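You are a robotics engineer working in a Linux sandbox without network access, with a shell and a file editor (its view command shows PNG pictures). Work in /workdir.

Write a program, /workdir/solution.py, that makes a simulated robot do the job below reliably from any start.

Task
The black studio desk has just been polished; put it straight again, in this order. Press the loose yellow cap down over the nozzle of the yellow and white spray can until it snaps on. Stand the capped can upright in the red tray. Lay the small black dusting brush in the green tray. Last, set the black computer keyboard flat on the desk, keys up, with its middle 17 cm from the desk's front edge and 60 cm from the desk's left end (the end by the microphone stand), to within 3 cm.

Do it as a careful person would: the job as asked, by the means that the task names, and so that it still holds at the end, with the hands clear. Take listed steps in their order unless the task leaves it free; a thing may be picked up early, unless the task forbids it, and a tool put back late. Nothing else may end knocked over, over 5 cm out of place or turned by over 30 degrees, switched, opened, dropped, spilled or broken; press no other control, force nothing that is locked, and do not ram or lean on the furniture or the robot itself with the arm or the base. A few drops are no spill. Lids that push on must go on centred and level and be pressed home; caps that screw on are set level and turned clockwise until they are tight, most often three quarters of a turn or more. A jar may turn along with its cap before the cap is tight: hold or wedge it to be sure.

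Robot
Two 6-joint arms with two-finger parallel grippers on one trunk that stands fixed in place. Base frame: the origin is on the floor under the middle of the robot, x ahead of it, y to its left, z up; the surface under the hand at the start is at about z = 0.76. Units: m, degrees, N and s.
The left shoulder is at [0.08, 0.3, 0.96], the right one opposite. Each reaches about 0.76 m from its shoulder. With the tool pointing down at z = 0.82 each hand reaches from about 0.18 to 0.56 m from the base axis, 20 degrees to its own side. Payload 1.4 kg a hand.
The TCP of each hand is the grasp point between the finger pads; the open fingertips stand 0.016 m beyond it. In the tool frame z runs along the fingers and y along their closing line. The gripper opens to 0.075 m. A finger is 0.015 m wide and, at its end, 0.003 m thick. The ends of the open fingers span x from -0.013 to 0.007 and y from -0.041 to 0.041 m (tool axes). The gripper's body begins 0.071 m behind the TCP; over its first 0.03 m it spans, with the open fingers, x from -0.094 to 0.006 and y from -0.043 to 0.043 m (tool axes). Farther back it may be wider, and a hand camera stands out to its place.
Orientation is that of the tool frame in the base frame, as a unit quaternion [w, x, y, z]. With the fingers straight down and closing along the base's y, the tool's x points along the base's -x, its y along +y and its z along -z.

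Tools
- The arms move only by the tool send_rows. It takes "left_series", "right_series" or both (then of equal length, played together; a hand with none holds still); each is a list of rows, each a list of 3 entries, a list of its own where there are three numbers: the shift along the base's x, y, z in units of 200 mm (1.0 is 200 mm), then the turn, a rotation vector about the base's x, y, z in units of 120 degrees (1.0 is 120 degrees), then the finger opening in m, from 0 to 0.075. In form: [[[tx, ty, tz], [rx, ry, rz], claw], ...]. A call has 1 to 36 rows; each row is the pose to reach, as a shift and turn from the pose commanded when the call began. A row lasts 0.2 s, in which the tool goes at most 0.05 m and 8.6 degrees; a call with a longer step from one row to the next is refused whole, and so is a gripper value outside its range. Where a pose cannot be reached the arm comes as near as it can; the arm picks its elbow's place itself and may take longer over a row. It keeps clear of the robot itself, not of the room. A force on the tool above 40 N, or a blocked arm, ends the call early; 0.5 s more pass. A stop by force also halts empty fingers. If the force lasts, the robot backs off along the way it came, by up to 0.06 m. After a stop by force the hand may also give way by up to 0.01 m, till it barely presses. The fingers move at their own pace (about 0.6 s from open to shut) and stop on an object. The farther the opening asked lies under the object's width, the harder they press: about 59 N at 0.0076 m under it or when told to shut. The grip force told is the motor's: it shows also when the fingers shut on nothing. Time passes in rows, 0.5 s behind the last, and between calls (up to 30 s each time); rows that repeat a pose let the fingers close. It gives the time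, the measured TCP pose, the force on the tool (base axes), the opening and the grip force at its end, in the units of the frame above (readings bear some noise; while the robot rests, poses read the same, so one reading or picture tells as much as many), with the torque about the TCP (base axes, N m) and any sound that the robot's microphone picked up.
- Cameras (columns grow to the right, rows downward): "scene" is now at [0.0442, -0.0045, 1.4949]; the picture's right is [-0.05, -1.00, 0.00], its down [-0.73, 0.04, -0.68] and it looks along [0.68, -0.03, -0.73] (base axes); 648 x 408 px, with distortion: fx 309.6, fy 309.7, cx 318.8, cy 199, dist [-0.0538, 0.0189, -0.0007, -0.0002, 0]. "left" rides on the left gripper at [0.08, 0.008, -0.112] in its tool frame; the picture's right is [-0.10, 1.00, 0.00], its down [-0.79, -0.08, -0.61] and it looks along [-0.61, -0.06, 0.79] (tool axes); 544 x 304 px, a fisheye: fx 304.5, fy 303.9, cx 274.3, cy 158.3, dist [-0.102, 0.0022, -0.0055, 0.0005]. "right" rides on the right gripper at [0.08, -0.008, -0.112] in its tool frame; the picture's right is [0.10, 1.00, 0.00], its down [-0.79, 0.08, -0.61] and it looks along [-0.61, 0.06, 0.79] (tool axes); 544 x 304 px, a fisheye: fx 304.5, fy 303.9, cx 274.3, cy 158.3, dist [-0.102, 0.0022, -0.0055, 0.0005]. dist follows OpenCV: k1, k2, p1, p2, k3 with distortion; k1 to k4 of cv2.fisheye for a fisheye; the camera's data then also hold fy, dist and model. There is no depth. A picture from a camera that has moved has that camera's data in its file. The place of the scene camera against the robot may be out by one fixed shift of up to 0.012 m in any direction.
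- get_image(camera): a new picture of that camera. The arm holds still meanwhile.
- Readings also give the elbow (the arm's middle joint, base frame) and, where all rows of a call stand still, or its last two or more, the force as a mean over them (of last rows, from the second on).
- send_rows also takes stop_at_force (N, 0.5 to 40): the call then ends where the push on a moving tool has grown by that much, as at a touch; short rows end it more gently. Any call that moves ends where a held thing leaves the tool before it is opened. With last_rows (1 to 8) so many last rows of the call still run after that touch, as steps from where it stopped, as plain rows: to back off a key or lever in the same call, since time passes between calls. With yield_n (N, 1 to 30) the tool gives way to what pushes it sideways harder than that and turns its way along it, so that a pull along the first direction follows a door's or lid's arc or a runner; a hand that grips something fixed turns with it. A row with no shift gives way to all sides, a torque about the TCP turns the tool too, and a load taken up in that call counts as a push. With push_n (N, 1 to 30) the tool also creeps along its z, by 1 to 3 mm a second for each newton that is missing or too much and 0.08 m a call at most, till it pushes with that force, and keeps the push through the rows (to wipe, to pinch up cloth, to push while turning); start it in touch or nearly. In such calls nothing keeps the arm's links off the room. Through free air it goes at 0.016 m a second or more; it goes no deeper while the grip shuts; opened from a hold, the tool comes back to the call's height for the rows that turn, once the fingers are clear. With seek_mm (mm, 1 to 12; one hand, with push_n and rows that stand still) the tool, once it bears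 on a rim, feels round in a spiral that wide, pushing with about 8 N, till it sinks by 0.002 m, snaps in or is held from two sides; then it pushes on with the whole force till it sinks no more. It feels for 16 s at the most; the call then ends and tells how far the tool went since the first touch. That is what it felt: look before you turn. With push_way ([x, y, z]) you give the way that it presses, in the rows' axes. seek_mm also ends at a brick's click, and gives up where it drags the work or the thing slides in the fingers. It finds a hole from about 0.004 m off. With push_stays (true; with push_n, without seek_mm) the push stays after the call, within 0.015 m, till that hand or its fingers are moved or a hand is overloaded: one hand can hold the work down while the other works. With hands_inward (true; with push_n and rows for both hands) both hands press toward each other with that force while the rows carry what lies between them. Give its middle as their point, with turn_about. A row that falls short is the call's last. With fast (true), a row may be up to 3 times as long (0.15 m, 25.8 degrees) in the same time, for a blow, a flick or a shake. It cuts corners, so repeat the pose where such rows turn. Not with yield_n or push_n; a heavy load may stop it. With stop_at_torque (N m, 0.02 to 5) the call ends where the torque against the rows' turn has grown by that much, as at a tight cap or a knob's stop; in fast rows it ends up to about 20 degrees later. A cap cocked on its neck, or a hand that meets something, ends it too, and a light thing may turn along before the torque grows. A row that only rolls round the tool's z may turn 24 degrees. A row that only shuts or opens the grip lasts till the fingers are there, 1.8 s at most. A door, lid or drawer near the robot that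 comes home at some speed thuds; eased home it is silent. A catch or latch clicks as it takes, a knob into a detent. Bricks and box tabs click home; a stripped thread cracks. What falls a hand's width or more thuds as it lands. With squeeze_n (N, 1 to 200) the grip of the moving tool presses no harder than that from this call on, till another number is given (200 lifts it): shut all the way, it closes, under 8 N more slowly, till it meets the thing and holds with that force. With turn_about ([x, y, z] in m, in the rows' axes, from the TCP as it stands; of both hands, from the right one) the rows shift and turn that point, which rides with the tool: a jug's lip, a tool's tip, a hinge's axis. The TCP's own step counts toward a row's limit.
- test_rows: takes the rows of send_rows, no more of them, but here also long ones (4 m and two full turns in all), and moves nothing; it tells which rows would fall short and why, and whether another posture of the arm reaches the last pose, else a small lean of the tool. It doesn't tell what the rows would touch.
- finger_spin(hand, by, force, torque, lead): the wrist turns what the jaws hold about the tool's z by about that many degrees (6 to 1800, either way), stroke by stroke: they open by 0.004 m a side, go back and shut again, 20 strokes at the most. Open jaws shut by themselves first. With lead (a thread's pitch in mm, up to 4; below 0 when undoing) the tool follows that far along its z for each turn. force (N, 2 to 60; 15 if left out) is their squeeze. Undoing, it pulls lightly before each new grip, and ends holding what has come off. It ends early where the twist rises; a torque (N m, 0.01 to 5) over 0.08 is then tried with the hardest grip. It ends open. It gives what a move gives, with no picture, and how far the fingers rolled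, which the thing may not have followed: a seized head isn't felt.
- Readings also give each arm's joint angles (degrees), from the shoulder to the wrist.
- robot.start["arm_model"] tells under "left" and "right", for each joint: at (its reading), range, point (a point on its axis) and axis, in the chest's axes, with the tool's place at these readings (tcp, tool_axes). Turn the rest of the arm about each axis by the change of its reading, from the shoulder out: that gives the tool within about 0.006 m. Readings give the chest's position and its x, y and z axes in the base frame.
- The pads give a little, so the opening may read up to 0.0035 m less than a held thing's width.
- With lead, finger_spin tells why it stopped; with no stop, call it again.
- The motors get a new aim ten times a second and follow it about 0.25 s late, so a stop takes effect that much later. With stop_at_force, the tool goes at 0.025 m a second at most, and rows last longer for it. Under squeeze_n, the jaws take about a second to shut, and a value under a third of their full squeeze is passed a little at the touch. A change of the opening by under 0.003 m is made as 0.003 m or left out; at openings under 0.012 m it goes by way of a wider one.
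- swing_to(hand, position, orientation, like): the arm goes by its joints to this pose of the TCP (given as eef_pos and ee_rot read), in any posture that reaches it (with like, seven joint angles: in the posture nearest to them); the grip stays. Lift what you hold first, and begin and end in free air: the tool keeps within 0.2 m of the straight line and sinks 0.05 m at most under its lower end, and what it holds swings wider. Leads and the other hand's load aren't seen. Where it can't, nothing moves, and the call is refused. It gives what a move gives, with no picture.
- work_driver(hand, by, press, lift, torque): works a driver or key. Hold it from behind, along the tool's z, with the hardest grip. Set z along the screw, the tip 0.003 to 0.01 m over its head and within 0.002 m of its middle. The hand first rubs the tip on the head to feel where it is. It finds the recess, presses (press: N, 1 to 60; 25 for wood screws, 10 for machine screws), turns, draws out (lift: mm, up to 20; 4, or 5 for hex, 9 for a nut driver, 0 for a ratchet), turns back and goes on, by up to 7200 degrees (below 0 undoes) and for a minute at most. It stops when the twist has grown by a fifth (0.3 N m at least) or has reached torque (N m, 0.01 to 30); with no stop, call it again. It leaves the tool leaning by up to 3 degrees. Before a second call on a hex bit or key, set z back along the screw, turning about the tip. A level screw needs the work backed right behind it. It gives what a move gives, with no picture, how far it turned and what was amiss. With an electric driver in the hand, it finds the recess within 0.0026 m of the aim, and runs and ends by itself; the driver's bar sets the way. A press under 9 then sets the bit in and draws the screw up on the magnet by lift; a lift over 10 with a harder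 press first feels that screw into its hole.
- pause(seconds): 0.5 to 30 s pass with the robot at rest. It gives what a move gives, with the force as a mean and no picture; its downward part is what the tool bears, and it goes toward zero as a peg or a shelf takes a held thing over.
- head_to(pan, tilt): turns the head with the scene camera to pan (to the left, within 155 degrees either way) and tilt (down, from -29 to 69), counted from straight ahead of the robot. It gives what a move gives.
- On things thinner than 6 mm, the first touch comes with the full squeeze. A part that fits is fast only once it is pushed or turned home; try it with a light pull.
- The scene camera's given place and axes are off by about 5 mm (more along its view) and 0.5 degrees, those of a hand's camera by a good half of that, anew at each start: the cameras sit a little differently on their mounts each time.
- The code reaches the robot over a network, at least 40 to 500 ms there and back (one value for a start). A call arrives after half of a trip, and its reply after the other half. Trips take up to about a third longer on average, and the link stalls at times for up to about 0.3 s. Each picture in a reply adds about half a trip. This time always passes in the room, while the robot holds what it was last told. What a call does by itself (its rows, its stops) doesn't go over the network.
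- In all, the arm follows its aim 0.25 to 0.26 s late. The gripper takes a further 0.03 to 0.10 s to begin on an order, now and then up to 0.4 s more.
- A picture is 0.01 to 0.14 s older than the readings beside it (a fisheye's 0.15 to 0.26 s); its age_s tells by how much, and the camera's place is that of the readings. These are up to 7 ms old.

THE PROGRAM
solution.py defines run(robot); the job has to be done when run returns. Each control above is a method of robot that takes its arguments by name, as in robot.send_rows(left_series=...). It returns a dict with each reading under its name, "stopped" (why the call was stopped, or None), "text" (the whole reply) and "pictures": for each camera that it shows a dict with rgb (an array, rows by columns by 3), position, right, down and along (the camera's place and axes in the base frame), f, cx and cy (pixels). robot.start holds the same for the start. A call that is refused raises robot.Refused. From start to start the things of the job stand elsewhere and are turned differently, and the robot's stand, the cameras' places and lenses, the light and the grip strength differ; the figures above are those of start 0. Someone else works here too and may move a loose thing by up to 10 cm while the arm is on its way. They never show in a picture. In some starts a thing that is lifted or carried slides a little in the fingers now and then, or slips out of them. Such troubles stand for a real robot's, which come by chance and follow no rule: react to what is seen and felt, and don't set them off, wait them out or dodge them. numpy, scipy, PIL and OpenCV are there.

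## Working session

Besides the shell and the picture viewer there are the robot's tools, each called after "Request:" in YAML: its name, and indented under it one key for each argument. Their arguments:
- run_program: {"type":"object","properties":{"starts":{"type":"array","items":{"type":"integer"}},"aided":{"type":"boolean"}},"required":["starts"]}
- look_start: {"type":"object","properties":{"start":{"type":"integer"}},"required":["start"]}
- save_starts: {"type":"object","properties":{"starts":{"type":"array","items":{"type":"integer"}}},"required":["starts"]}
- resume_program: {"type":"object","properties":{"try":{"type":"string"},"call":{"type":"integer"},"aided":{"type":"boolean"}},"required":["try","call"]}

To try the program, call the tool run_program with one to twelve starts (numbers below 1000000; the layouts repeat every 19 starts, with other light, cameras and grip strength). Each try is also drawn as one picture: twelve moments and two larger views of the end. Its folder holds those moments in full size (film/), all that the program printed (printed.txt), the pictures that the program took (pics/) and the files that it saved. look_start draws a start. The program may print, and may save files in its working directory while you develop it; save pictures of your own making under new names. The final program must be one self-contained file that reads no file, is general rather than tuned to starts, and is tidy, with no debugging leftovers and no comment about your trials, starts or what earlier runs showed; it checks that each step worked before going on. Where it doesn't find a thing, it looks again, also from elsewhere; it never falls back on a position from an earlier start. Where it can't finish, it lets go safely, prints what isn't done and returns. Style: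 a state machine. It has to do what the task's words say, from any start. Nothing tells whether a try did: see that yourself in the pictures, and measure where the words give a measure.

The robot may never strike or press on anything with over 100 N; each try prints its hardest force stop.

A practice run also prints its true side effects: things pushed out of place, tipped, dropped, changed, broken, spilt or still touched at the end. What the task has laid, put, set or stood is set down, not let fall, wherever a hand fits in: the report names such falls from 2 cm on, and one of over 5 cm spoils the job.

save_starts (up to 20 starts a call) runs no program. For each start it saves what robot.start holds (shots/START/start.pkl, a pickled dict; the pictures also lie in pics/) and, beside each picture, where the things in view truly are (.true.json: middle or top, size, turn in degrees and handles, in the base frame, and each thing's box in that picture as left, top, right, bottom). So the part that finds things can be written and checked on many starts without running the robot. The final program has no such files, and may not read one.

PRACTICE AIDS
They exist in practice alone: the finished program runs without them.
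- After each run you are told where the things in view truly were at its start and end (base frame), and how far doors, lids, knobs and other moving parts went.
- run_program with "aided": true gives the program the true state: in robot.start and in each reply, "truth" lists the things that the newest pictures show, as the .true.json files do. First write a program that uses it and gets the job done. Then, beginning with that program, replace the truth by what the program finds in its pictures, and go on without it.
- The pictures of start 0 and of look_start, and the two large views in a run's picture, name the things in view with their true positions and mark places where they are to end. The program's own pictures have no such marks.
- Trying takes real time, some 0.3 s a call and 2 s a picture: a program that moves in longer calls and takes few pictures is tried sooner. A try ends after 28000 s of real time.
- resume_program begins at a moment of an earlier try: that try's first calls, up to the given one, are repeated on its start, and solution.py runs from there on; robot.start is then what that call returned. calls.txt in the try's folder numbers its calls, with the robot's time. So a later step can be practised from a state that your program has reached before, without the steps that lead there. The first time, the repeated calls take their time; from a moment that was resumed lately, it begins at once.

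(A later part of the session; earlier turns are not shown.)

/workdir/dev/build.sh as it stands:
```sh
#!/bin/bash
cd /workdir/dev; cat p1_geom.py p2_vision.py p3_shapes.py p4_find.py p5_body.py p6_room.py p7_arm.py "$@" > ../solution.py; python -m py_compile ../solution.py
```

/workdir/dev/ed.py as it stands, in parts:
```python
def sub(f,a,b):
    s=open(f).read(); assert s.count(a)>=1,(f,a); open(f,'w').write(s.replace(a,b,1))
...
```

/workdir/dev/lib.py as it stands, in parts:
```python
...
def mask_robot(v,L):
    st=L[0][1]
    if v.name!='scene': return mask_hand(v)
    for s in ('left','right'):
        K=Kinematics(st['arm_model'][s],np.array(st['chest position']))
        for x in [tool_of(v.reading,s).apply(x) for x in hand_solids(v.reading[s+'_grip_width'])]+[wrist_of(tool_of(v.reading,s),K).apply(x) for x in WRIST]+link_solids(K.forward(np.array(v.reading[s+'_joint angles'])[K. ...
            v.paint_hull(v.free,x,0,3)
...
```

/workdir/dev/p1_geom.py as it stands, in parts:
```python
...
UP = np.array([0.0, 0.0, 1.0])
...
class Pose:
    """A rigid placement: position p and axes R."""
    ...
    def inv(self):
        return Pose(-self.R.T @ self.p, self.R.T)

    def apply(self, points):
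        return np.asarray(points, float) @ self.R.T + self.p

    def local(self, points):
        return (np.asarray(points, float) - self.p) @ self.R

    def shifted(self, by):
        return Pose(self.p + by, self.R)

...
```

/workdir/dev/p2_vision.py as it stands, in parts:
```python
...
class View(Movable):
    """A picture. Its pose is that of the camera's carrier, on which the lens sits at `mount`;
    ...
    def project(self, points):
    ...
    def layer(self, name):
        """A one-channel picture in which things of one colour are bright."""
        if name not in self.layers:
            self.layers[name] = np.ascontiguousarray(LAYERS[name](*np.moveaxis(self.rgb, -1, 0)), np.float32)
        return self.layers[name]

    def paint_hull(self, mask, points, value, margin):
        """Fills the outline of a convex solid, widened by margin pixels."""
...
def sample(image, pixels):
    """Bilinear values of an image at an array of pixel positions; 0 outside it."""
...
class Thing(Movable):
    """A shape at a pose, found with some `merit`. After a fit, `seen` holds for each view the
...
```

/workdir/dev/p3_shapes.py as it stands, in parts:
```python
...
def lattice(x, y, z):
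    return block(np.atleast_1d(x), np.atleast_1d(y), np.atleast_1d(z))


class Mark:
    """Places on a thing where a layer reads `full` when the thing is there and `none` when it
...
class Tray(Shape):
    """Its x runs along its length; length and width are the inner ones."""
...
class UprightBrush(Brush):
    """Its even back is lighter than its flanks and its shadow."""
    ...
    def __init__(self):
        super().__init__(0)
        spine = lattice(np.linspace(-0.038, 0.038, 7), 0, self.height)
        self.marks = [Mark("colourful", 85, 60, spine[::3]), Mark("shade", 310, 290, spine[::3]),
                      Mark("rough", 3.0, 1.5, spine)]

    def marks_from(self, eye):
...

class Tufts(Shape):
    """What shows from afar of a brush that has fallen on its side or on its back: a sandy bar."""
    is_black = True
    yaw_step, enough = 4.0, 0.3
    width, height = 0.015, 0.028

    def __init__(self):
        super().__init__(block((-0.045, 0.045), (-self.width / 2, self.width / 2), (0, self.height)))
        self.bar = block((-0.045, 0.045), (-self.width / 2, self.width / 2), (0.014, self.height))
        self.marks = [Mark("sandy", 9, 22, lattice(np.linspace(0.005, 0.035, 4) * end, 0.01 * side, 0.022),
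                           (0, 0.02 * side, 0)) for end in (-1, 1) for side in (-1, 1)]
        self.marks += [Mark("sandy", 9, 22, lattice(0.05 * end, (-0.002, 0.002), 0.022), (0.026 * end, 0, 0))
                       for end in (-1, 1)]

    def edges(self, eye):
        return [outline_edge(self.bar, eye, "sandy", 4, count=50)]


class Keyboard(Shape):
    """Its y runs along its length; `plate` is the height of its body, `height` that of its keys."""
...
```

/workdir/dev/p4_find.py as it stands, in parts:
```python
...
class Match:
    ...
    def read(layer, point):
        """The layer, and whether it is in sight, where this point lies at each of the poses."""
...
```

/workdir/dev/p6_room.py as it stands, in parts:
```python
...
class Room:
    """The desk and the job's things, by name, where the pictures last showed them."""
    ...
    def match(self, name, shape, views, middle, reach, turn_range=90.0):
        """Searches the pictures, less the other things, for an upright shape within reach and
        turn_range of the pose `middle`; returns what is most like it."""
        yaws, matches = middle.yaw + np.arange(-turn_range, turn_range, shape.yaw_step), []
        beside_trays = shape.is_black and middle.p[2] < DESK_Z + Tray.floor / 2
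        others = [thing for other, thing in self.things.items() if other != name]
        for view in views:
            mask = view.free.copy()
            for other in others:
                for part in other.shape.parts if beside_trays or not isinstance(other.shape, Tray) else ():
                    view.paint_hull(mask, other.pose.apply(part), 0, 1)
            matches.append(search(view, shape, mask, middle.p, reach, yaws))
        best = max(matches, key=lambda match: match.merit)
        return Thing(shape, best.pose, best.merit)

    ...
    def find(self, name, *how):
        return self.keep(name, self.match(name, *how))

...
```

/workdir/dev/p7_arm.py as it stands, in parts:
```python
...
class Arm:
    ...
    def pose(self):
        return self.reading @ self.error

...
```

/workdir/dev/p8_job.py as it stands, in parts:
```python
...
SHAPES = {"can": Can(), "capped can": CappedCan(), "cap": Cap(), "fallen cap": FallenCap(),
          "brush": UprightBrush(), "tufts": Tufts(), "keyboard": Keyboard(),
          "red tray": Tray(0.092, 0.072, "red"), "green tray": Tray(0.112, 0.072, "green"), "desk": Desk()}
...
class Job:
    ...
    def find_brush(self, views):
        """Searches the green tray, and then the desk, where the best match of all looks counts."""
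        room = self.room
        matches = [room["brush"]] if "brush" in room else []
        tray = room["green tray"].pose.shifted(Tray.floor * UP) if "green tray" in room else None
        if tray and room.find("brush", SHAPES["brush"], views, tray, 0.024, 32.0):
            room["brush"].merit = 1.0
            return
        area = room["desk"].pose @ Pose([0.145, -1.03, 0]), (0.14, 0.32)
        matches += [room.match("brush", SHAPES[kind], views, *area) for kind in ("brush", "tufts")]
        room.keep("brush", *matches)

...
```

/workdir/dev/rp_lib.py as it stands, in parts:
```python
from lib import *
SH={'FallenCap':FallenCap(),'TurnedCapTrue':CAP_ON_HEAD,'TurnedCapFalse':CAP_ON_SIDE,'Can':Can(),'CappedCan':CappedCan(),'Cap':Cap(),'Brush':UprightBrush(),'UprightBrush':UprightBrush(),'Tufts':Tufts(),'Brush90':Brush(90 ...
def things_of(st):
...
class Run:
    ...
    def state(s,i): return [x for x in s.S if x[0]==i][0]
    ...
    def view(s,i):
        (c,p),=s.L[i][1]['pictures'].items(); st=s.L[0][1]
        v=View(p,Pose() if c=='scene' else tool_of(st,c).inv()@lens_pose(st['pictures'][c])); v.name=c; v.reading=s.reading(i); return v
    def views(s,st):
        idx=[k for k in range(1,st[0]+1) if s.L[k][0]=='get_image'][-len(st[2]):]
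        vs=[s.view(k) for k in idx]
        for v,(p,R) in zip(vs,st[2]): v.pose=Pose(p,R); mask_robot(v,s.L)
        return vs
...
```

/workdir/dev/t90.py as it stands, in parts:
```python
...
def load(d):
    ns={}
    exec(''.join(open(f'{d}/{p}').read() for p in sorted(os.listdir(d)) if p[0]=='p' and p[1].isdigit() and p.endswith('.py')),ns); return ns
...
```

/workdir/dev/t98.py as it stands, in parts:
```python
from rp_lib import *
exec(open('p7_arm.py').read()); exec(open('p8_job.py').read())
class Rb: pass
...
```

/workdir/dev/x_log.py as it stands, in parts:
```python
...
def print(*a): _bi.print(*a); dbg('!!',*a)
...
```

```bash
cd /workdir/dev && ls -d ../runs/*/state.pkl | wc -l; ls -d ../runs/*/state.pkl | sed 's/.*runs.//; s/_.*//' | uniq -c | tr '\n' ' '; cat lib.py; du -sh ../runs; df -h /workdir | tail -1; ls ../runs/045_start16
```

```text
109
      1 010       1 011       1 012       4 013       4 018       6 021       8 023       8 027       2 029       3 030       2 031       3 032      12 033      12 034       5 035       4 036       3 037       3 038      12 039       2 040       2 042       4 043       3 044       4 045 import pickle, json, glob, os, sys
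for f in ('p1_geom.py','p2_vision.py','p3_shapes.py','p4_find.py','p5_body.py','p6_room.py'):
    f=os.path.join('/workdir/dev',f)
    if os.path.exists(f): exec(compile(open(f).read(),f,'exec'))
from mont import mont
np.set_printoptions(precision=4, suppress=True, linewidth=200)
def tool_of(r,h):
    w,x,y,z=r[h+'_ee_rot']; return Pose(r[h+'_eef_pos'],Rotation.from_quat([x,y,z,w]).as_matrix())
def load_views(path):
    L=pickle.load(open(path,'rb')); out={}; last=None
    for i,(t,r) in enumerate(L):
        if 'left_eef_pos' in r: last=r
        for c,p in (r.get('pictures') or {}).items():
            v=View(p,Pose() if c=='scene' else tool_of(L[0][1],c).inv()@lens_pose(L[0][1]['pictures'][c])); v.name=c; v.reading=last; v.tag=t; v.truth=r.get('truth')
            out[(i,c) if i==0 else i]=v
    return out,L
def draw(view,things,S=2,crop=None,gamma=.7,mask=False):
    im=cv2.resize((255*(view.rgb/255)**gamma).astype(np.uint8),None,fx=S,fy=S,interpolation=cv2.INTER_CUBIC)
    if mask:
        cs,_=cv2.findContours(cv2.resize((view.free<.5).astype(np.uint8),None,fx=S,fy=S,interpolation=cv2.INTER_NEAREST),cv2.RETR_LIST,cv2.CHAIN_APPROX_NONE)
        cv2.drawContours(im,cs,-1,(255,0,255),1)
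    for th in things:
        m=sight_mask(view,th,things)
        for e in th.shape.edges(th.pose.local(view.lens.p)):
            if not len(e.points): continue
            w,px,n,off,st,vis=match_edge(view,th.pose,e,m,2)
            for p,o,s,v in zip(px,off,st,vis):
                col=(90,90,255) if not v else (0,255,255) if s>0 and abs(o)<1.25 else (255,0,0)
                q=((p+.5)*S-.5)
                if np.abs(q).max()<1e4: cv2.circle(im,tuple(int(a) for a in (q*16).round()),14,col,-1,cv2.LINE_AA,4)
    if crop: im=im[int(crop[1]*S):int(crop[3]*S),int(crop[0]*S):int(crop[2]*S)]
    return im
def pr(d): return np.r_[d[:3]*1000,np.degrees(d[3:])].round(1)
def mask_hand(v):
    for s in finger_solids(v.reading[v.name+'_grip_width'])+[PALM]:
        v.paint_hull(v.free,v.pose.apply(s),0,5)
def tr(T,n):
    c=[t for t in T if t['name']==n and 'centre' in t]
    return c[0] if c else None
def true_things(T):
    out={}
    d=tr(T,'studio desk')
    if d:
        fx,ly=d['centre'][0]-.41,d['centre'][1]+1.4275
        out['corner']=on_desk(fx,ly); out['red']=on_desk(fx+.23,ly-1.035,-90); out['green']=on_desk(fx+.18,ly-1.155,0)
    for k,n in dict(can='furniture polish can',brush='dusting brush',keyboard='computer keyboard',cap='lid').items():
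        t=tr(T,n)
        if t: out[k]=on_desk(*t['centre'][:2],t.get('yaw',0))
    return out
def mask_robot(v,L):
    st=L[0][1]
    if v.name!='scene': return mask_hand(v)
    for s in ('left','right'):
        K=Kinematics(st['arm_model'][s],np.array(st['chest position']))
        for x in [tool_of(v.reading,s).apply(x) for x in hand_solids(v.reading[s+'_grip_width'])]+[wrist_of(tool_of(v.reading,s),K).apply(x) for x in WRIST]+link_solids(K.forward(np.array(v.reading[s+'_joint angles'])[K.keep])[1]):
            v.paint_hull(v.free,x,0,3)
def wrist_of(pose,K):
    centre=pose.apply(WRIST_CENTRE); hinge=level(heading(centre-K.points[0])+90); x=unit(np.cross(hinge,pose.R[:,2]))
    return Pose(centre,np.c_[x,hinge,np.cross(x,hinge)])
8.3G	../runs
/dev/vda        252G   11G   72G  13% /
calls.txt
film
film.png
hol.pkl
log.pkl
log.txt
moves.pkl
pics
printed.txt
solution.py
state.pkl
```

```bash
cd /workdir/dev && cat > t103.py <<'E'
from rp_lib import *
import re
out=[]
for d in sorted(glob.glob('/workdir/runs/0[234]*/state.pkl')):
    run=d.split('/')[-2]
    if run<'027': continue
    try:
        R=Run(run+'/' if False else run)
        if not R.d.endswith(run): R.d='/workdir/runs/'+run; R.L=pickle.load(open(R.d+'/log.pkl','rb')); R.S=pickle.load(open(d,'rb'))
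    except Exception as e: print(run,e); continue
    txt=open(R.d+'/log.txt').read()
    marks=[(int(m.group(2)),m.group(1)) for m in re.finditer(r'^== (\w+) (\d+)',txt,re.M)]
    for n,(i0,name) in enumerate(marks):
        if name!='survey' or n+1>=len(marks): continue
        i1=marks[n+1][0]
        ks=[k for k in range(i0,min(i1,len(R.L))) if R.L[k][0]=='get_image' and 'scene' in R.L[k][1]['pictures'] and R.L[k][1]['pictures']['scene']['along'][1]<-0.05]
        if not ks or not R.S: continue
        k=ks[0]
        st=min([s for s in R.S if 'green tray' in s[3]] or [None],key=lambda s:abs(s[0]-k) if s else 0)
        if st is None: continue
        ref=R.views(st)[0]; v=R.view(k); v.pose=v.told@(ref.told.inv()@ref.pose); mask_robot(v,R.L)
        tray=Pose(*st[3]['green tray'][1:])
        nxt=marks[n+1][1]; laid=any(m=='lay_brush' for _,m in marks[:n])
        label='in' if laid and nxt in('shift_keyboard','finish') else 'out' if not laid else 'unsure'
        if label=='in' and any(o[0]==run and o[2]=='in' for o in out): continue
        if label=='out' and sum(o[0]==run and o[2]=='out' for o in out)>=2: continue
        v.rgb=v.rgb.astype(np.uint8); v.free=v.free.astype(np.uint8); v.layers={}
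        out.append((run,k,label,dict(v.__dict__,mount=None,told=None,prior=None,pose=(v.pose.p,v.pose.R),reading=None),(tray.p,tray.R),st[3].get('brush',[''])[0]))
pickle.dump(out,open('tray_looks.pkl','wb'))
print(collections.Counter(o[2] for o in out))
E
time python t103.py
```

```text
Counter({'out': 163, 'in': 56, 'unsure': 6})
real	0m33.681s
user	0m23.832s
sys	0m3.786s
```

```bash
cd /workdir/dev && cat > t104.py <<'E'
from rp_lib import *
D=pickle.load(open('tray_looks.pkl','rb'))
def mk(o):
    v=View.__new__(View); v.__dict__.update(o[3]); v.pose=Pose(*v.pose); v.mount=Pose(); v.rgb=v.rgb.astype(np.float32); v.free=v.free.astype(np.float32); v.layers={}
    tray=Thing(Tray(0.112,0.072,'green'),Pose(*o[4])); return v,tray
class Laid(UprightBrush):
    def __init__(s,extra): super().__init__(); s.marks=s.marks+extra
spine=lattice(np.linspace(-0.038,0.038,7),0,0.034)
class Gap(Shape):
    step,yaw_step=0.002,4.0
    def __init__(s):
        super().__init__(UprightBrush().solid)
        s.marks=[Mark('green',45,25,part) for part in np.array_split(lattice(np.linspace(-0.04,0.04,9),(-0.007,0.007),0.028),3)]
if __name__=='__main__':
  shapes={'old':UprightBrush(),'gap':Gap()}
  res=collections.defaultdict(list)
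  for o in D:
    v,tray=mk(o); room=Room(); room.things={'green tray':tray}
    row=[]
    for n,sh in shapes.items():
        m=room.match('brush',sh,[v],tray.pose.shifted(Tray.floor*UP),0.024,32.0); row.append(m.merit); res[n,o[2]].append(m.merit)
        if n=='old': p=m.pose
    g=sample(v.layer('green'),v.project(p.apply(spine)))
    fl=sample(v.layer('green'),v.project(tray.pose.apply(lattice(np.linspace(-.04,.04,5),(-.028,.028),0.003))))
    if o[2]!='out' or max(row)>0.6: print(o[0],o[1],o[2],o[5],np.round(row,2),'green on spine',g.max().round(),np.median(g).round(),'floor',np.percentile(fl,[10,50,90]).round(), tray.pose.local(p.p).round(3)[:2])
  for k,x in res.items(): print(k,np.percentile(x,[0,5,50,95,100]).round(2))
E
time python t104.py
```

```text
027_start22 47 out Brush [0.52 0.66] green on spine 79.0 5.0 floor [ 0. 47. 76.] [-0.022  0.024]
027_start22 163 in Brush [0.98 1.  ] green on spine 0.0 0.0 floor [48. 61. 63.] [0.    0.002]
027_start30 157 in Brush [0.75 1.  ] green on spine 0.0 0.0 floor [28. 50. 58.] [0.002 0.   ]
027_start34 168 in Brush [0.98 1.  ] green on spine 0.0 0.0 floor [54. 58. 62.] [-0.008  0.002]
027_start40 164 in Brush [0.96 1.  ] green on spine 0.0 0.0 floor [18. 56. 61.] [ 0.002 -0.002]
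027_start44 46 out Brush [0.68 1.  ] green on spine 74.0 0.0 floor [ 0. 65. 79.] [-0.014  0.014]
027_start44 154 in Brush [0.88 1.  ] green on spine 2.0 0.0 floor [40. 58. 62.] [0. 0.]
027_start48 158 in Brush [0.95 1.  ] green on spine 0.0 0.0 floor [37. 54. 59.] [ 0.002 -0.002]
033_start55 48 out Brush [0.63 0.75] green on spine 74.0 6.0 floor [ 2. 38. 71.] [-0.022  0.004]
033_start55 197 in Brush [0.98 1.  ] green on spine 6.0 1.0 floor [55. 59. 63.] [0.004 0.002]
033_start57 171 in Brush [0.99 1.  ] green on spine 4.0 2.0 floor [58. 61. 66.] [0.004 0.002]
033_start58 152 in Brush [0.97 1.  ] green on spine 0.0 0.0 floor [30. 59. 66.] [-0.006  0.   ]
033_start60 154 in Brush [0.93 1.  ] green on spine 1.0 0.0 floor [32. 59. 64.] [ 0.    -0.002]
033_start61 186 in Brush [0.92 1.  ] green on spine 0.0 0.0 floor [14. 60. 66.] [-0.004 -0.002]
033_start62 47 out Brush [0.48 1.  ] green on spine 73.0 60.0 floor [ 0. 58. 70.] [0.02  0.006]
033_start62 172 in Brush [0.95 1.  ] green on spine 0.0 0.0 floor [46. 52. 55.] [-0.004  0.004]
033_start63 46 out Brush [0.62 0.8 ] green on spine 77.0 2.0 floor [ 0. 23. 70.] [-0.014 -0.012]
033_start63 160 in Brush [0.97 1.  ] green on spine 2.0 1.0 floor [42. 60. 65.] [ 0.002 -0.   ]
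033_start64 47 out Brush [0.58 0.94] green on spine 75.0 2.0 floor [ 0. 34. 73.] [-0.02  0.02]
033_start64 161 unsure Brush [0.47 0.17] green on spine 81.0 71.0 floor [64. 70. 73.] [0.024 0.01 ]
033_start64 200 unsure Brush [0.41 0.17] green on spine 81.0 74.0 floor [64. 69. 75.] [0.018 0.02 ]
033_start64 252 unsure Brush [0.46 0.17] green on spine 82.0 75.0 floor [66. 69. 72.] [0.014 0.018]
033_start64 291 in Brush [0.97 1.  ] green on spine 0.0 0.0 floor [17. 56. 61.] [ 0.002 -0.   ]
033_start65 159 in  [0.73 1.  ] green on spine 0.0 0.0 floor [15. 45. 56.] [ 0.002 -0.004]
033_start66 46 out Brush [0.56 0.62] green on spine 79.0 71.0 floor [ 0. 61. 71.] [-0.012 -0.004]
033_start66 195 in Brush [0.9 1. ] green on spine 0.0 0.0 floor [ 9. 56. 60.] [-0.004 -0.006]
033_start67 161 in Brush [0.82 1.  ] green on spine 1.0 0.0 floor [21. 56. 60.] [-0.002 -0.004]
033_start73 48 out Brush [0.55 0.82] green on spine 72.0 1.0 floor [ 0. 67. 71.] [-0.024 -0.004]
033_start73 183 in Brush [0.93 1.  ] green on spine 0.0 0.0 floor [49. 58. 62.] [0.002 0.   ]
034_start48 162 in Brush [0.92 1.  ] green on spine 0.0 0.0 floor [34. 54. 60.] [ 0.    -0.002]
034_start57 174 in Brush [0.97 1.  ] green on spine 6.0 3.0 floor [59. 62. 66.] [-0.     0.002]
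034_start59 167 in Brush [0.9 1. ] green on spine 5.0 3.0 floor [37. 57. 66.] [-0.004  0.002]
034_start64 48 out Brush [0.6 1. ] green on spine 69.0 33.0 floor [ 0. 65. 73.] [0.018 0.006]
034_start64 219 unsure Brush [0.47 0.19] green on spine 80.0 74.0 floor [65. 71. 73.] [0.016 0.022]
034_start64 291 unsure Brush [0.5  0.18] green on spine 81.0 72.0 floor [65. 71. 74.] [0.016 0.01 ]
034_start68 168 in Brush [0.86 1.  ] green on spine 0.0 0.0 floor [13. 54. 61.] [0.002 0.   ]
034_start69 188 in Brush [0.93 1.  ] green on spine 1.0 0.0 floor [53. 58. 62.] [0. 0.]
034_start71 173 in Brush [0.98 1.  ] green on spine 0.0 0.0 floor [41. 53. 60.] [0.002 0.   ]
034_start72 186 in Brush [0.9 1. ] green on spine 2.0 0.0 floor [45. 54. 57.] [-0.008  0.   ]
034_start74 50 out Brush [0.53 0.71] green on spine 74.0 0.0 floor [ 0. 26. 69.] [-0.02   0.008]
034_start74 171 in Brush [0.95 1.  ] green on spine 1.0 0.0 floor [35. 57. 63.] [0. 0.]
034_start75 177 in Brush [0.83 1.  ] green on spine 0.0 0.0 floor [30. 53. 64.] [-0.006 -0.   ]
035_start64 52 out UprightBrush [0.59 0.94] green on spine 76.0 0.0 floor [ 0. 33. 72.] [-0.02  0.02]
035_start64 190 in UprightBrush [0.92 1.  ] green on spine 0.0 0.0 floor [25. 56. 61.] [-0.     0.002]
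035_start69 187 in UprightBrush [0.9 1. ] green on spine 1.0 0.0 floor [51. 57. 60.] [0.002 0.002]
035_start70 203 in UprightBrush [0.9 1. ] green on spine 0.0 0.0 floor [18. 56. 62.] [-0.004 -0.002]
035_start75 182 in UprightBrush [0.87 1.  ] green on spine 0.0 0.0 floor [24. 55. 63.] [0. 0.]
035_start76 170 in UprightBrush [0.91 1.  ] green on spine 1.0 0.0 floor [39. 57. 63.] [ 0.002 -0.002]
036_start1 117 in UprightBrush [0.98 1.  ] green on spine 6.0 5.0 floor [32. 58. 68.] [0.002 0.002]
036_start10 95 in UprightBrush [0.98 1.  ] green on spine 8.0 5.0 floor [63. 65. 69.] [0.002 0.006]
036_start14 236 in UprightBrush [0.91 1.  ] green on spine 0.0 0.0 floor [53. 58. 63.] [-0.     0.002]
036_start3 66 in UprightBrush [0.93 1.  ] green on spine 0.0 0.0 floor [41. 55. 59.] [0. 0.]
037_start1 131 in UprightBrush [0.92 1.  ] green on spine 6.0 4.0 floor [27. 62. 68.] [-0.004 -0.   ]
037_start14 69 in UprightBrush [0.88 1.  ] green on spine 0.0 0.0 floor [36. 54. 62.] [-0.006 -0.002]
037_start2 68 in UprightBrush [0.95 1.  ] green on spine 4.0 1.0 floor [39. 62. 67.] [0.002 0.002]
038_start12 200 in Brush90 [0.91 1.  ] green on spine 6.0 2.0 floor [40. 58. 60.] [-0.009 -0.005]
038_start14 233 in UprightBrush [0.93 1.  ] green on spine 0.0 0.0 floor [56. 60. 62.] [-0.     0.004]
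039_start77 176 in UprightBrush [0.88 1.  ] green on spine 0.0 0.0 floor [17. 59. 65.] [0. 0.]
039_start78 181 in UprightBrush [0.94 1.  ] green on spine 3.0 0.0 floor [26. 51. 64.] [0.002 0.   ]
039_start79 172 in UprightBrush [0.9 1. ] green on spine 0.0 0.0 floor [36. 54. 59.] [-0.002 -0.   ]
039_start80 181 in UprightBrush [0.84 1.  ] green on spine 1.0 0.0 floor [34. 55. 61.] [-0.004 -0.   ]
039_start81 52 out UprightBrush [0.56 1.  ] green on spine 33.0 0.0 floor [ 0. 60. 70.] [0.004 0.024]
039_start81 174 in UprightBrush [0.96 1.  ] green on spine 0.0 0.0 floor [25. 55. 58.] [ 0.002 -0.002]
039_start82 177 in UprightBrush [0.97 1.  ] green on spine 4.0 3.0 floor [38. 59. 65.] [ 0.002 -0.   ]
039_start83 173 in UprightBrush [0.87 1.  ] green on spine 2.0 0.0 floor [30. 59. 64.] [0. 0.]
039_start85 54 out UprightBrush [0.52 0.79] green on spine 75.0 58.0 floor [ 1. 63. 70.] [-0.02  -0.002]
039_start85 178 in UprightBrush [0.9 1. ] green on spine 3.0 0.0 floor [45. 52. 61.] [0. 0.]
039_start86 178 in UprightBrush [0.78 1.  ] green on spine 0.0 0.0 floor [25. 54. 59.] [ 0.    -0.002]
039_start87 170 in UprightBrush [0.94 1.  ] green on spine 3.0 2.0 floor [30. 63. 66.] [-0.     0.002]
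039_start88 170 in UprightBrush [0.84 1.  ] green on spine 3.0 1.0 floor [37. 58. 67.] [ 0.002 -0.002]
043_start22 52 out UprightBrush [0.46 0.82] green on spine 81.0 72.0 floor [ 0. 65. 76.] [-0.024 -0.022]
044_start22 51 out UprightBrush [0.43 0.73] green on spine 77.0 3.0 floor [ 0. 68. 74.] [0.024 0.02 ]
045_start16 55 out UprightBrush [0.56 0.85] green on spine 72.0 0.0 floor [ 0. 64. 68.] [-0.024 -0.022]
045_start16 317 in  [0.71 1.  ] green on spine 0.0 0.0 floor [20. 50. 61.] [-0.004 -0.006]
045_start16 454 unsure UprightBrush [0.65 1.  ] green on spine 0.0 0.0 floor [18. 52. 61.] [-0.004 -0.006]
045_start22 52 out UprightBrush [0.5  0.77] green on spine 73.0 18.0 floor [ 0. 65. 76.] [0.022 0.02 ]
045_start22 248 in UprightBrush [0.95 1.  ] green on spine 0.0 0.0 floor [52. 58. 62.] [-0.     0.002]
045_start31 294 in UprightBrush [0.88 1.  ] green on spine 1.0 0.0 floor [46. 60. 66.] [0. 0.]
045_start8 250 in  [0.81 1.  ] green on spine 0.0 0.0 floor [22. 48. 52.] [ 0.002 -0.004]
('old', 'out') [0.39 0.41 0.46 0.56 0.68]
('gap', 'out') [0.12 0.13 0.17 0.82 1.  ]
('old', 'in') [0.71 0.77 0.92 0.98 0.99]
('gap', 'in') [1. 1. 1. 1. 1.]
('old', 'unsure') [0.41 0.42 0.47 0.61 0.65]
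('gap', 'unsure') [0.17 0.17 0.18 0.8  1.  ]
real	0m17.547s
user	0m17.057s
sys	0m0.434s
```

```bash
cd /workdir/dev && cat > t105.py <<'E'
from t104 import *
shapes={'old':UprightBrush(),'l7':Laid([Mark('green',35,15,p[None]) for p in spine]),'l4':Laid([Mark('green',35,15,p[None]) for p in spine[::2]])}
res=collections.defaultdict(list)
for o in D:
    v,tray=mk(o); room=Room(); room.things={'green tray':tray}
    row=[];ps=[]
    for n,sh in shapes.items():
        m=room.match('brush',sh,[v],tray.pose.shifted(Tray.floor*UP),0.024,32.0); row.append(m.merit); res[n,o[2]].append(m.merit); ps.append(m.pose)
    if (o[2]=='in' and row[1]<0.9) or (o[2]!='in' and row[1]>0.55): print(o[0],o[1],o[2],o[5],np.round(row,2),[(tray.pose.local(p.p)*1000).round()[:2] for p in ps])
for k,x in sorted(res.items()): print(k,np.percentile(x,[0,5,50,95,100]).round(2))
E
time python t105.py
```

```text
027_start30 157 in Brush [0.75 0.85 0.82] [array([2., 0.]), array([2., 0.]), array([2., 0.])]
027_start44 46 out Brush [0.68 0.64 0.55] [array([-14.,  14.]), array([-24.,  22.]), array([-4., 16.])]
033_start62 47 out Brush [0.48 0.64 0.58] [array([20.,  6.]), array([20., 24.]), array([20., 24.])]
033_start64 47 out Brush [0.58 0.7  0.64] [array([-20.,  20.]), array([-18.,  24.]), array([-18.,  24.])]
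033_start65 159 in  [0.73 0.84 0.8 ] [array([ 2., -4.]), array([ 2., -4.]), array([ 2., -4.])]
033_start67 161 in Brush [0.82 0.89 0.87] [array([-2., -4.]), array([-2., -4.]), array([-2., -4.])]
034_start64 48 out Brush [0.6  0.68 0.69] [array([18.,  6.]), array([ 8., 24.]), array([24., 24.])]
034_start75 177 in Brush [0.83 0.9  0.88] [array([-6., -0.]), array([-6., -0.]), array([-6., -0.])]
035_start64 52 out UprightBrush [0.59 0.69 0.64] [array([-20.,  20.]), array([-24.,  24.]), array([-24.,  24.])]
039_start81 52 out UprightBrush [0.56 0.68 0.62] [array([ 4., 24.]), array([ 4., 24.]), array([ 4., 24.])]
039_start86 178 in UprightBrush [0.78 0.87 0.84] [array([ 0., -2.]), array([ 0., -2.]), array([ 0., -2.])]
045_start16 55 out UprightBrush [0.56 0.61 0.63] [array([-24., -22.]), array([-24., -24.]), array([-24., -20.])]
045_start16 317 in  [0.71 0.82 0.79] [array([-4., -6.]), array([-4., -6.]), array([-4., -6.])]
045_start16 454 unsure UprightBrush [0.65 0.79 0.74] [array([-4., -6.]), array([-4., -6.]), array([-4., -6.])]
045_start8 250 in  [0.81 0.89 0.86] [array([ 2., -4.]), array([ 2., -4.]), array([ 2., -4.])]
('l4', 'in') [0.79 0.84 0.95 0.99 0.99]
('l4', 'out') [0.22 0.23 0.26 0.54 0.69]
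('l4', 'unsure') [0.22 0.23 0.27 0.63 0.74]
('l7', 'in') [0.82 0.87 0.96 0.99 0.99]
('l7', 'out') [0.15 0.16 0.18 0.51 0.7 ]
('l7', 'unsure') [0.18 0.18 0.21 0.64 0.79]
('old', 'in') [0.71 0.77 0.92 0.98 0.99]
('old', 'out') [0.39 0.41 0.46 0.56 0.68]
('old', 'unsure') [0.41 0.42 0.47 0.61 0.65]
real	0m29.225s
user	0m28.933s
sys	0m0.391s
```

```bash
cd /workdir/dev && cat > e_tmp.py <<'E'
from ed import *
sub('p3_shapes.py','''        spine = lattice(np.linspace(-0.038, 0.038, 7), 0, self.height)
        self.marks = [Mark("colourful", 85, 60, spine[::3]), Mark("shade", 310, 290, spine[::3]),
                      Mark("rough", 3.0, 1.5, spine)]
''','''        self.spine = lattice(np.linspace(-0.038, 0.038, 7), 0, self.height)
        self.marks = [Mark("colourful", 85, 60, self.spine[::3]), Mark("shade", 310, 290, self.spine[::3]),
                      Mark("rough", 3.0, 1.5, self.spine)]
''')
sub('p3_shapes.py','''class Tufts(Shape):''','''class LaidBrush(UprightBrush):
    """The brush in the green tray, whose floor it hides from end to end."""
    sure = 0.72

    def __init__(self):
        super().__init__()
        self.marks += [Mark("green", 35, 15, point[None]) for point in self.spine]


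class Tufts(Shape):''')
sub('p6_room.py','''        others = [thing for other, thing in self.things.items() if other != name]
        for view in views:
            mask = view.free.copy()
            for other in others:
                for part in other.shape.parts if beside_trays or not isinstance(other.shape, Tray) else ():
                    view.paint_hull(mask, other.pose.apply(part), 0, 1)
''','''        others = [thing for other, thing in self.things.items()
                  if other not in (name, "desk") and (beside_trays or not isinstance(thing.shape, Tray))]
        for view in views:
            mask = view.free.copy()
            for other in others:
                view.paint_hull(mask, other.pose.apply(other.shape.solid), 0, 1)
''')
sub('p8_job.py','''          "brush": UprightBrush(), "tufts": Tufts(), "keyboard": Keyboard(),''','''          "brush": UprightBrush(), "laid brush": LaidBrush(), "tufts": Tufts(), "keyboard": Keyboard(),''')
sub('p8_job.py','''        """Searches the green tray, and then the desk, where the best match of all looks counts."""
        room = self.room
        matches = [room["brush"]] if "brush" in room else []
        tray = room["green tray"].pose.shifted(Tray.floor * UP) if "green tray" in room else None
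        if tray and room.find("brush", SHAPES["brush"], views, tray, 0.024, 32.0):
            room["brush"].merit = 1.0
            return
''','''        """Searches the green tray in the scene camera's picture, where its floor does not shine,
        and then the desk, where the best match of all looks counts."""
        room = self.room
        matches = [room["brush"]] if "brush" in room else []
        for kind in ("laid brush", "tufts") if "green tray" in room else ():
            if room.find("brush", SHAPES[kind], views[:1], room["green tray"].pose.shifted(Tray.floor * UP), 0.024, 32):
                room["brush"].merit = 1.0
                return
''')
E
python e_tmp.py; sed -i "s/SH={'FallenCap'/SH={'LaidBrush':LaidBrush(),'FallenCap'/" rp_lib.py
cat > t105.py <<'E'
from t104 import *
shapes={'laid':LaidBrush(),'tufts':Tufts()}
res=collections.defaultdict(list)
for o in D:
    v,tray=mk(o); room=Room(); room.things={'green tray':tray}
    row=[];ps=[]
    for n,sh in shapes.items():
        m=room.match('brush',sh,[v],tray.pose.shifted(Tray.floor*UP),0.024,32.0); row.append(m.merit); res[n,o[2]].append(m.merit); ps.append(m.pose)
    if row[1]>0.55: print(o[0],o[1],o[2],o[5],np.round(row,2),[(tray.pose.local(p.p)*1000).round()[:2] for p in ps])
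for k,x in sorted(res.items()): print(k,np.percentile(x,[0,5,50,95,100]).round(2))
E
time python t105.py; cat x_roll.py
```

```text
038_start12 200 in Brush90 [0.95 1.  ] [array([-9., -5.]), array([-4., 16.])]
('laid', 'in') [0.82 0.87 0.96 0.99 0.99]
('laid', 'out') [0.15 0.16 0.18 0.51 0.7 ]
('laid', 'unsure') [0.18 0.18 0.21 0.64 0.79]
('tufts', 'in') [0.03 0.03 0.03 0.07 1.  ]
('tufts', 'out') [0.03 0.03 0.03 0.17 0.43]
('tufts', 'unsure') [0.03 0.03 0.03 0.04 0.05]


def _skip(self):
    return 'take_brush' if self.spare_in('green tray','brush')<=-0.004 else 'finish'
Job.take_cap=_skip
_lay=Job.lay_brush
def _roll(self):
    arm=self.right
    key=int(abs(self.link.robot.start['right_eef_pos'][0])*1e4+abs(self.link.robot.start['left_eef_pos'][1])*1e4)
    n=self.visits['lay_brush']
    sh=self.room['brush'].shape
    dbg('ROLL visit',n,'shape',type(sh).__name__,getattr(sh,'roll',None))
    if n>3 or sh.roll==180: return _lay(self)
    place=self.hold.taken_from
    sign=(1 if key%2 else -1) if sh.roll==0 else (-1 if sh.roll>0 else 1)
    self.set_down(place)
    self.hold=None; self.room.things.pop('brush')
    arm.move(arm.pose,force=(0,0,0),free=False)
    arm.grip(0.07,4)
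    tip=arm.pose.apply(hand_skin(0.07))[:,2].min()-DESK_Z
    arm.settle(arm.aim.shifted(((0.026 if sh.roll==0 else 0.015)-tip)*UP),0.002)
    side=place.R[:,1]*sign
    arm.move(arm.aim.shifted(side*(0.035-sh.width/2+0.028)),0.03)
    arm.move(arm.aim.shifted(0.05*UP))
    return 'survey'
Job.lay_brush=_roll
real	0m15.907s
user	0m15.670s
sys	0m0.301s
```

```bash
cd /workdir/dev && ./build.sh p8_job.py x_log.py x_dbg.py && awk 'length>120{print FILENAME": "FNR}' p*.py; (cd /tmp && python -c "exec(open('/workdir/solution.py').read()); print('ok')"); mkdir -p bak46 && cp p*.py bak46/
```

```text
ok
```

Request:
run_program:
  starts: [84,89,90,91,92,93,94,95,96,97,98,99]

```text
start 84: the program ran to its end; ended at 305 s after 257 calls; force stops 0; side effects: none; picture: runs/046_start84/film.png
truly, at the start (base frame, m): furniture polish can middle [0.467, -0.065, 0.857], turned 86.0 degrees; reject tray top [0.48, -0.18, 0.763], turned -90.0 degrees; dusting brush middle [0.309, -0.257, 0.777], turned -137.0 degrees; tested tray top [0.43, -0.3, 0.763], turned 0.0 degrees; computer keyboard middle [0.394, 0.339, 0.768], turned -91.0 degrees; studio desk middle [0.66, -0.572, 0.384], turned -90.0 degrees; close bracket key middle [0.402, 0.306, 0.784], slid to -0.0 (shut 0.0, open 0.004); enter key middle [0.383, 0.29, 0.784], slid to -0.0 (shut 0.0, open 0.004); backslash key middle [0.402, 0.283, 0.784], slid to -0.0 (shut 0.0, open 0.004); backspace key middle [0.421, 0.287, 0.784], slid to -0.0 (shut 0.0, open 0.004); quote key middle [0.384, 0.32, 0.784], slid to -0.0 (shut 0.0, open 0.004); open bracket key middle [0.402, 0.325, 0.784], slid to -0.0 (shut 0.0, open 0.004); equals key middle [0.421, 0.315, 0.784], slid to -0.0 (shut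 0.0, open 0.004); right shift key middle [0.365, 0.295, 0.784], slid to -0.0 (shut 0.0, open 0.004); semicolon key middle [0.384, 0.339, 0.784], slid to -0.0 (shut 0.0, open 0.004); delete key middle [0.401, 0.255, 0.784], slid to -0.0 (shut 0.0, open 0.004)
truly, at the end (base frame, m): furniture polish can middle [0.481, -0.18, 0.86], turned 86.0 degrees; reject tray top [0.48, -0.18, 0.763], turned -90.0 degrees; dusting brush middle [0.43, -0.3, 0.78], turned -179.0 degrees; tested tray top [0.43, -0.3, 0.763], turned 0.0 degrees; computer keyboard middle [0.418, 0.253, 0.768], turned -92.0 degrees; studio desk middle [0.66, -0.572, 0.384], turned -90.0 degrees; microfiber cloth middle [0.368, -0.502, 0.763], its own corners [[0.258, -0.409, 0.763], [0.274, -0.606, 0.763], [0.471, -0.591, 0.766], [0.456, -0.395, 0.763]], 100% lying open; metronome weight middle [0.51, -0.575, 0.902], slid to 0.04 (shut 0.0, open 0.075); metronome rod middle [0.51, -0.575, 0.877], turned to 0.0 degrees (shut 0.0, open 22.0); tested tray middle [0.43, -0.3, 0.772], turned 0.0 degrees; lid middle [0.481, -0.18, 0.953], turned -96.0 degrees; metronome middle [0.549, -0.575, 0.86], turned -90.0 degrees; wireless mouse middle [0.57, -0.35, 0.779], turned -90.0 degrees; reject tray middle [0.48, -0.18, 0.772], turned -90.0 degrees; control key middle [0.379, 0.454, 0.784], slid to -0.0 (shut 0.0, open 0.004); system key middle [0.378, 0.431, 0.784], slid to -0.0 (shut 0.0, open 0.004)
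truly, parts that move: close bracket key slides from 0 (shut) to 4 (open) mm: -0 at the start, -0 to -0 on the way, -0 at the end; enter key slides from 0 (shut) to 4 (open) mm: -0 at the start, -0 to -0 on the way, -0 at the end; backslash key slides from 0 (shut) to 4 (open) mm: -0 at the start, -0 to -0 on the way, -0 at the end; backspace key slides from 0 (shut) to 4 (open) mm: -0 at the start, -0 to -0 on the way, -0 at the end; quote key slides from 0 (shut) to 4 (open) mm: -0 at the start, -0 to -0 on the way, -0 at the end; open bracket key slides from 0 (shut) to 4 (open) mm: -0 at the start, -0 to -0 on the way, -0 at the end; equals key slides from 0 (shut) to 4 (open) mm: -0 at the start, -0 to -0 on the way, -0 at the end; right shift key slides from 0 (shut) to 4 (open) mm: -0 at the start, -0 to -0 on the way, -0 at the end
The desk is put straight.

start 89: the program ran to its end; ended at 282 s after 209 calls; force stops 0; side effects: none; picture: runs/046_start89/film.png
truly, at the start (base frame, m): furniture polish can middle [0.514, -0.046, 0.857], turned 69.0 degrees; reject tray top [0.53, -0.23, 0.763], turned -90.0 degrees; dusting brush middle [0.334, -0.192, 0.777], turned 89.0 degrees; tested tray top [0.48, -0.35, 0.763], turned 0.0 degrees; computer keyboard middle [0.379, 0.208, 0.768], turned -91.0 degrees; studio desk middle [0.71, -0.622, 0.384], turned -90.0 degrees; t key middle [0.389, 0.306, 0.784], slid to -0.0 (shut 0.0, open 0.004); six key middle [0.408, 0.296, 0.784], slid to -0.0 (shut 0.0, open 0.004); y key middle [0.389, 0.287, 0.784], slid to -0.0 (shut 0.0, open 0.004); five key middle [0.408, 0.315, 0.784], slid to -0.0 (shut 0.0, open 0.004); r key middle [0.389, 0.325, 0.784], slid to -0.0 (shut 0.0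, open 0.004); seven key middle [0.407, 0.278, 0.784], slid to -0.0 (shut 0.0, open 0.004); g key middle [0.37, 0.302, 0.784], slid to -0.0 (shut 0.0, open 0.004); f key middle [0.37, 0.32, 0.784], slid to -0.0 (shut 0.0, open 0.004); h key middle [0.37, 0.283, 0.784], slid to -0.0 (shut 0.0, open 0.004); u key middle [0.388, 0.269, 0.784], slid to -0.0 (shut 0.0, open 0.004)
truly, at the end (base frame, m): furniture polish can middle [0.534, -0.231, 0.86], turned 62.0 degrees; reject tray top [0.53, -0.23, 0.763], turned -90.0 degrees; dusting brush middle [0.482, -0.349, 0.78], turned 1.0 degrees; tested tray top [0.48, -0.35, 0.763], turned 0.0 degrees; computer keyboard middle [0.466, 0.204, 0.768], turned -90.0 degrees; studio desk middle [0.71, -0.622, 0.384], turned -90.0 degrees; microfiber cloth middle [0.418, -0.552, 0.763], its own corners [[0.308, -0.459, 0.763], [0.324, -0.656, 0.763], [0.521, -0.641, 0.766], [0.506, -0.445, 0.763]], 100% lying open; tested tray middle [0.48, -0.35, 0.772], turned 0.0 degrees; lid middle [0.534, -0.231, 0.953], turned -99.0 degrees; metronome rod middle [0.56, -0.625, 0.877], turned to 0.0 degrees (shut 0.0, open 22.0); metronome middle [0.599, -0.625, 0.86], turned -90.0 degrees; wireless mouse middle [0.62, -0.4, 0.779], turned -90.0 degrees; reject tray middle [0.53, -0.23, 0.772], turned -90.0 degrees; charging plug middle [0.599, -0.253, 0.763], turned -100.0 degrees; control key middle [0.417, 0.403, 0.784], slid to -0.0 (shut 0.0, open 0.004)
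truly, parts that move: t key slides from 0 (shut) to 4 (open) mm: -0 at the start, -0 to -0 on the way, -0 at the end; six key slides from 0 (shut) to 4 (open) mm: -0 at the start, -0 to -0 on the way, -0 at the end; y key slides from 0 (shut) to 4 (open) mm: -0 at the start, -0 to -0 on the way, -0 at the end; five key slides from 0 (shut) to 4 (open) mm: -0 at the start, -0 to -0 on the way, -0 at the end; r key slides from 0 (shut) to 4 (open) mm: -0 at the start, -0 to -0 on the way, -0 at the end; seven key slides from 0 (shut) to 4 (open) mm: -0 at the start, -0 to -0 on the way, -0 at the end; g key slides from 0 (shut) to 4 (open) mm: -0 at the start, -0 to -0 on the way, -0 at the end; f key slides from 0 (shut) to 4 (open) mm: -0 at the start, -0 to -0 on the way, -0 at the end
The desk is put straight.

start 90: the program ran to its end; ended at 441 s after 274 calls; force stops 0; side effects: none; picture: runs/046_start90/film.png
truly, at the start (base frame, m): furniture polish can middle [0.493, -0.048, 0.857], turned 85.0 degrees; reject tray top [0.53, -0.18, 0.763], turned -90.0 degrees; dusting brush middle [0.339, -0.297, 0.777], turned 37.0 degrees; tested tray top [0.48, -0.3, 0.763], turned 0.0 degrees; computer keyboard middle [0.368, 0.332, 0.768], turned -91.0 degrees; studio desk middle [0.71, -0.572, 0.384], turned -90.0 degrees; equals key middle [0.395, 0.308, 0.784], slid to -0.0 (shut 0.0, open 0.004); backspace key middle [0.395, 0.28, 0.784], slid to -0.0 (shut 0.0, open 0.004); close bracket key middle [0.376, 0.299, 0.784], slid to -0.0 (shut 0.0, open 0.004); f eleven key middle [0.419, 0.289, 0.784], slid to -0.0 (shut 0.0, open 0.004); f ten key middle [0.42, 0.308, 0.784], slid to -0.0 (shut 0.0, open 0.004); open bracket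 key middle [0.376, 0.318, 0.784], slid to -0.0 (shut 0.0, open 0.004); minus key middle [0.395, 0.327, 0.784], slid to -0.0 (shut 0.0, open 0.004); backslash key middle [0.376, 0.276, 0.784], slid to -0.0 (shut 0.0, open 0.004); f twelve key middle [0.419, 0.271, 0.784], slid to -0.0 (shut 0.0, open 0.004); f nine key middle [0.42, 0.327, 0.784], slid to -0.0 (shut 0.0, open 0.004)
truly, at the end (base frame, m): furniture polish can middle [0.533, -0.181, 0.86], turned 85.0 degrees; reject tray top [0.53, -0.18, 0.763], turned -90.0 degrees; dusting brush middle [0.483, -0.299, 0.78], turned 0.0 degrees; tested tray top [0.48, -0.3, 0.763], turned 0.0 degrees; computer keyboard middle [0.469, 0.259, 0.768], turned -89.0 degrees; studio desk middle [0.71, -0.572, 0.384], turned -90.0 degrees; microfiber cloth middle [0.418, -0.502, 0.763], its own corners [[0.308, -0.409, 0.763], [0.324, -0.606, 0.763], [0.521, -0.591, 0.766], [0.506, -0.395, 0.763]], 100% lying open; metronome weight middle [0.56, -0.575, 0.902], slid to 0.04 (shut 0.0, open 0.075); metronome rod middle [0.56, -0.575, 0.877], turned to 0.0 degrees (shut 0.0, open 22.0); tested tray middle [0.48, -0.3, 0.772], turned 0.0 degrees; lid middle [0.533, -0.181, 0.953], turned -97.0 degrees; metronome middle [0.599, -0.575, 0.86], turned -90.0 degrees; wireless mouse middle [0.62, -0.35, 0.779], turned -90.0 degrees; metronome winding key middle [0.61, -0.646, 0.79], turned to 0.0 degrees (shut 0.0, open 360.0); reject tray middle [0.53, -0.18, 0.772], turned -90.0 degrees; control key middle [0.418, 0.457, 0.784], slid to -0.0 (shut 0.0, open 0.004)
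truly, parts that move: equals key slides from 0 (shut) to 4 (open) mm: -0 at the start, -0 to -0 on the way, -0 at the end; backspace key slides from 0 (shut) to 4 (open) mm: -0 at the start, -0 to -0 on the way, -0 at the end; close bracket key slides from 0 (shut) to 4 (open) mm: -0 at the start, -0 to -0 on the way, -0 at the end; f eleven key slides from 0 (shut) to 4 (open) mm: -0 at the start, -0 to -0 on the way, -0 at the end; f ten key slides from 0 (shut) to 4 (open) mm: -0 at the start, -0 to -0 on the way, -0 at the end; open bracket key slides from 0 (shut) to 4 (open) mm: -0 at the start, -0 to -0 on the way, -0 at the end; minus key slides from 0 (shut) to 4 (open) mm: -0 at the start, -0 to -0 on the way, -0 at the end; backslash key slides from 0 (shut) to 4 (open) mm: -0 at the start, -0 to -0 on the way, -0 at the end
put_down: the can does not come down on the desk
put_down: the can does not come down on the desk
put_down: the right arm was hindered: stopped in row 14 (right hand): the held thing left the tool; the commanded pose is now the measured one
The desk is put straight.

start 91: the program ran to its end; ended at 311 s after 257 calls; force stops 0; side effects: none; picture: runs/046_start91/film.png
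truly, at the start (base frame, m): furniture polish can middle [0.494, -0.065, 0.857], turned 35.0 degrees; reject tray top [0.48, -0.18, 0.763], turned -90.0 degrees; dusting brush middle [0.297, -0.229, 0.777], turned 37.0 degrees; tested tray top [0.43, -0.3, 0.763], turned 0.0 degrees; computer keyboard middle [0.365, 0.353, 0.768], turned -91.0 degrees; studio desk middle [0.66, -0.572, 0.384], turned -90.0 degrees; backspace key middle [0.392, 0.301, 0.784], slid to -0.0 (shut 0.0, open 0.004); f twelve key middle [0.416, 0.292, 0.784], slid to -0.0 (shut 0.0, open 0.004); f eleven key middle [0.416, 0.31, 0.784], slid to -0.0 (shut 0.0, open 0.004); backslash key middle [0.373, 0.297, 0.784], slid to -0.0 (shut 0.0, open 0.004); equals key middle [0.392, 0.329, 0.784], slid to -0.0 (shut 0.0, open 0.004); close bracket key middle [0.373, 0.32, 0.784], slid to -0.0 (shut 0.0, open 0.004); insert key middle [0.391, 0.268, 0.784], slid to -0.0 (shut 0.0, open 0.004); f ten key middle [0.417, 0.329, 0.784], slid to -0.0 (shut 0.0, open 0.004); print key middle [0.416, 0.268, 0.784], slid to -0.0 (shut 0.0, open 0.004); delete key middle [0.372, 0.269, 0.784], slid to -0.0 (shut 0.0, open 0.004)
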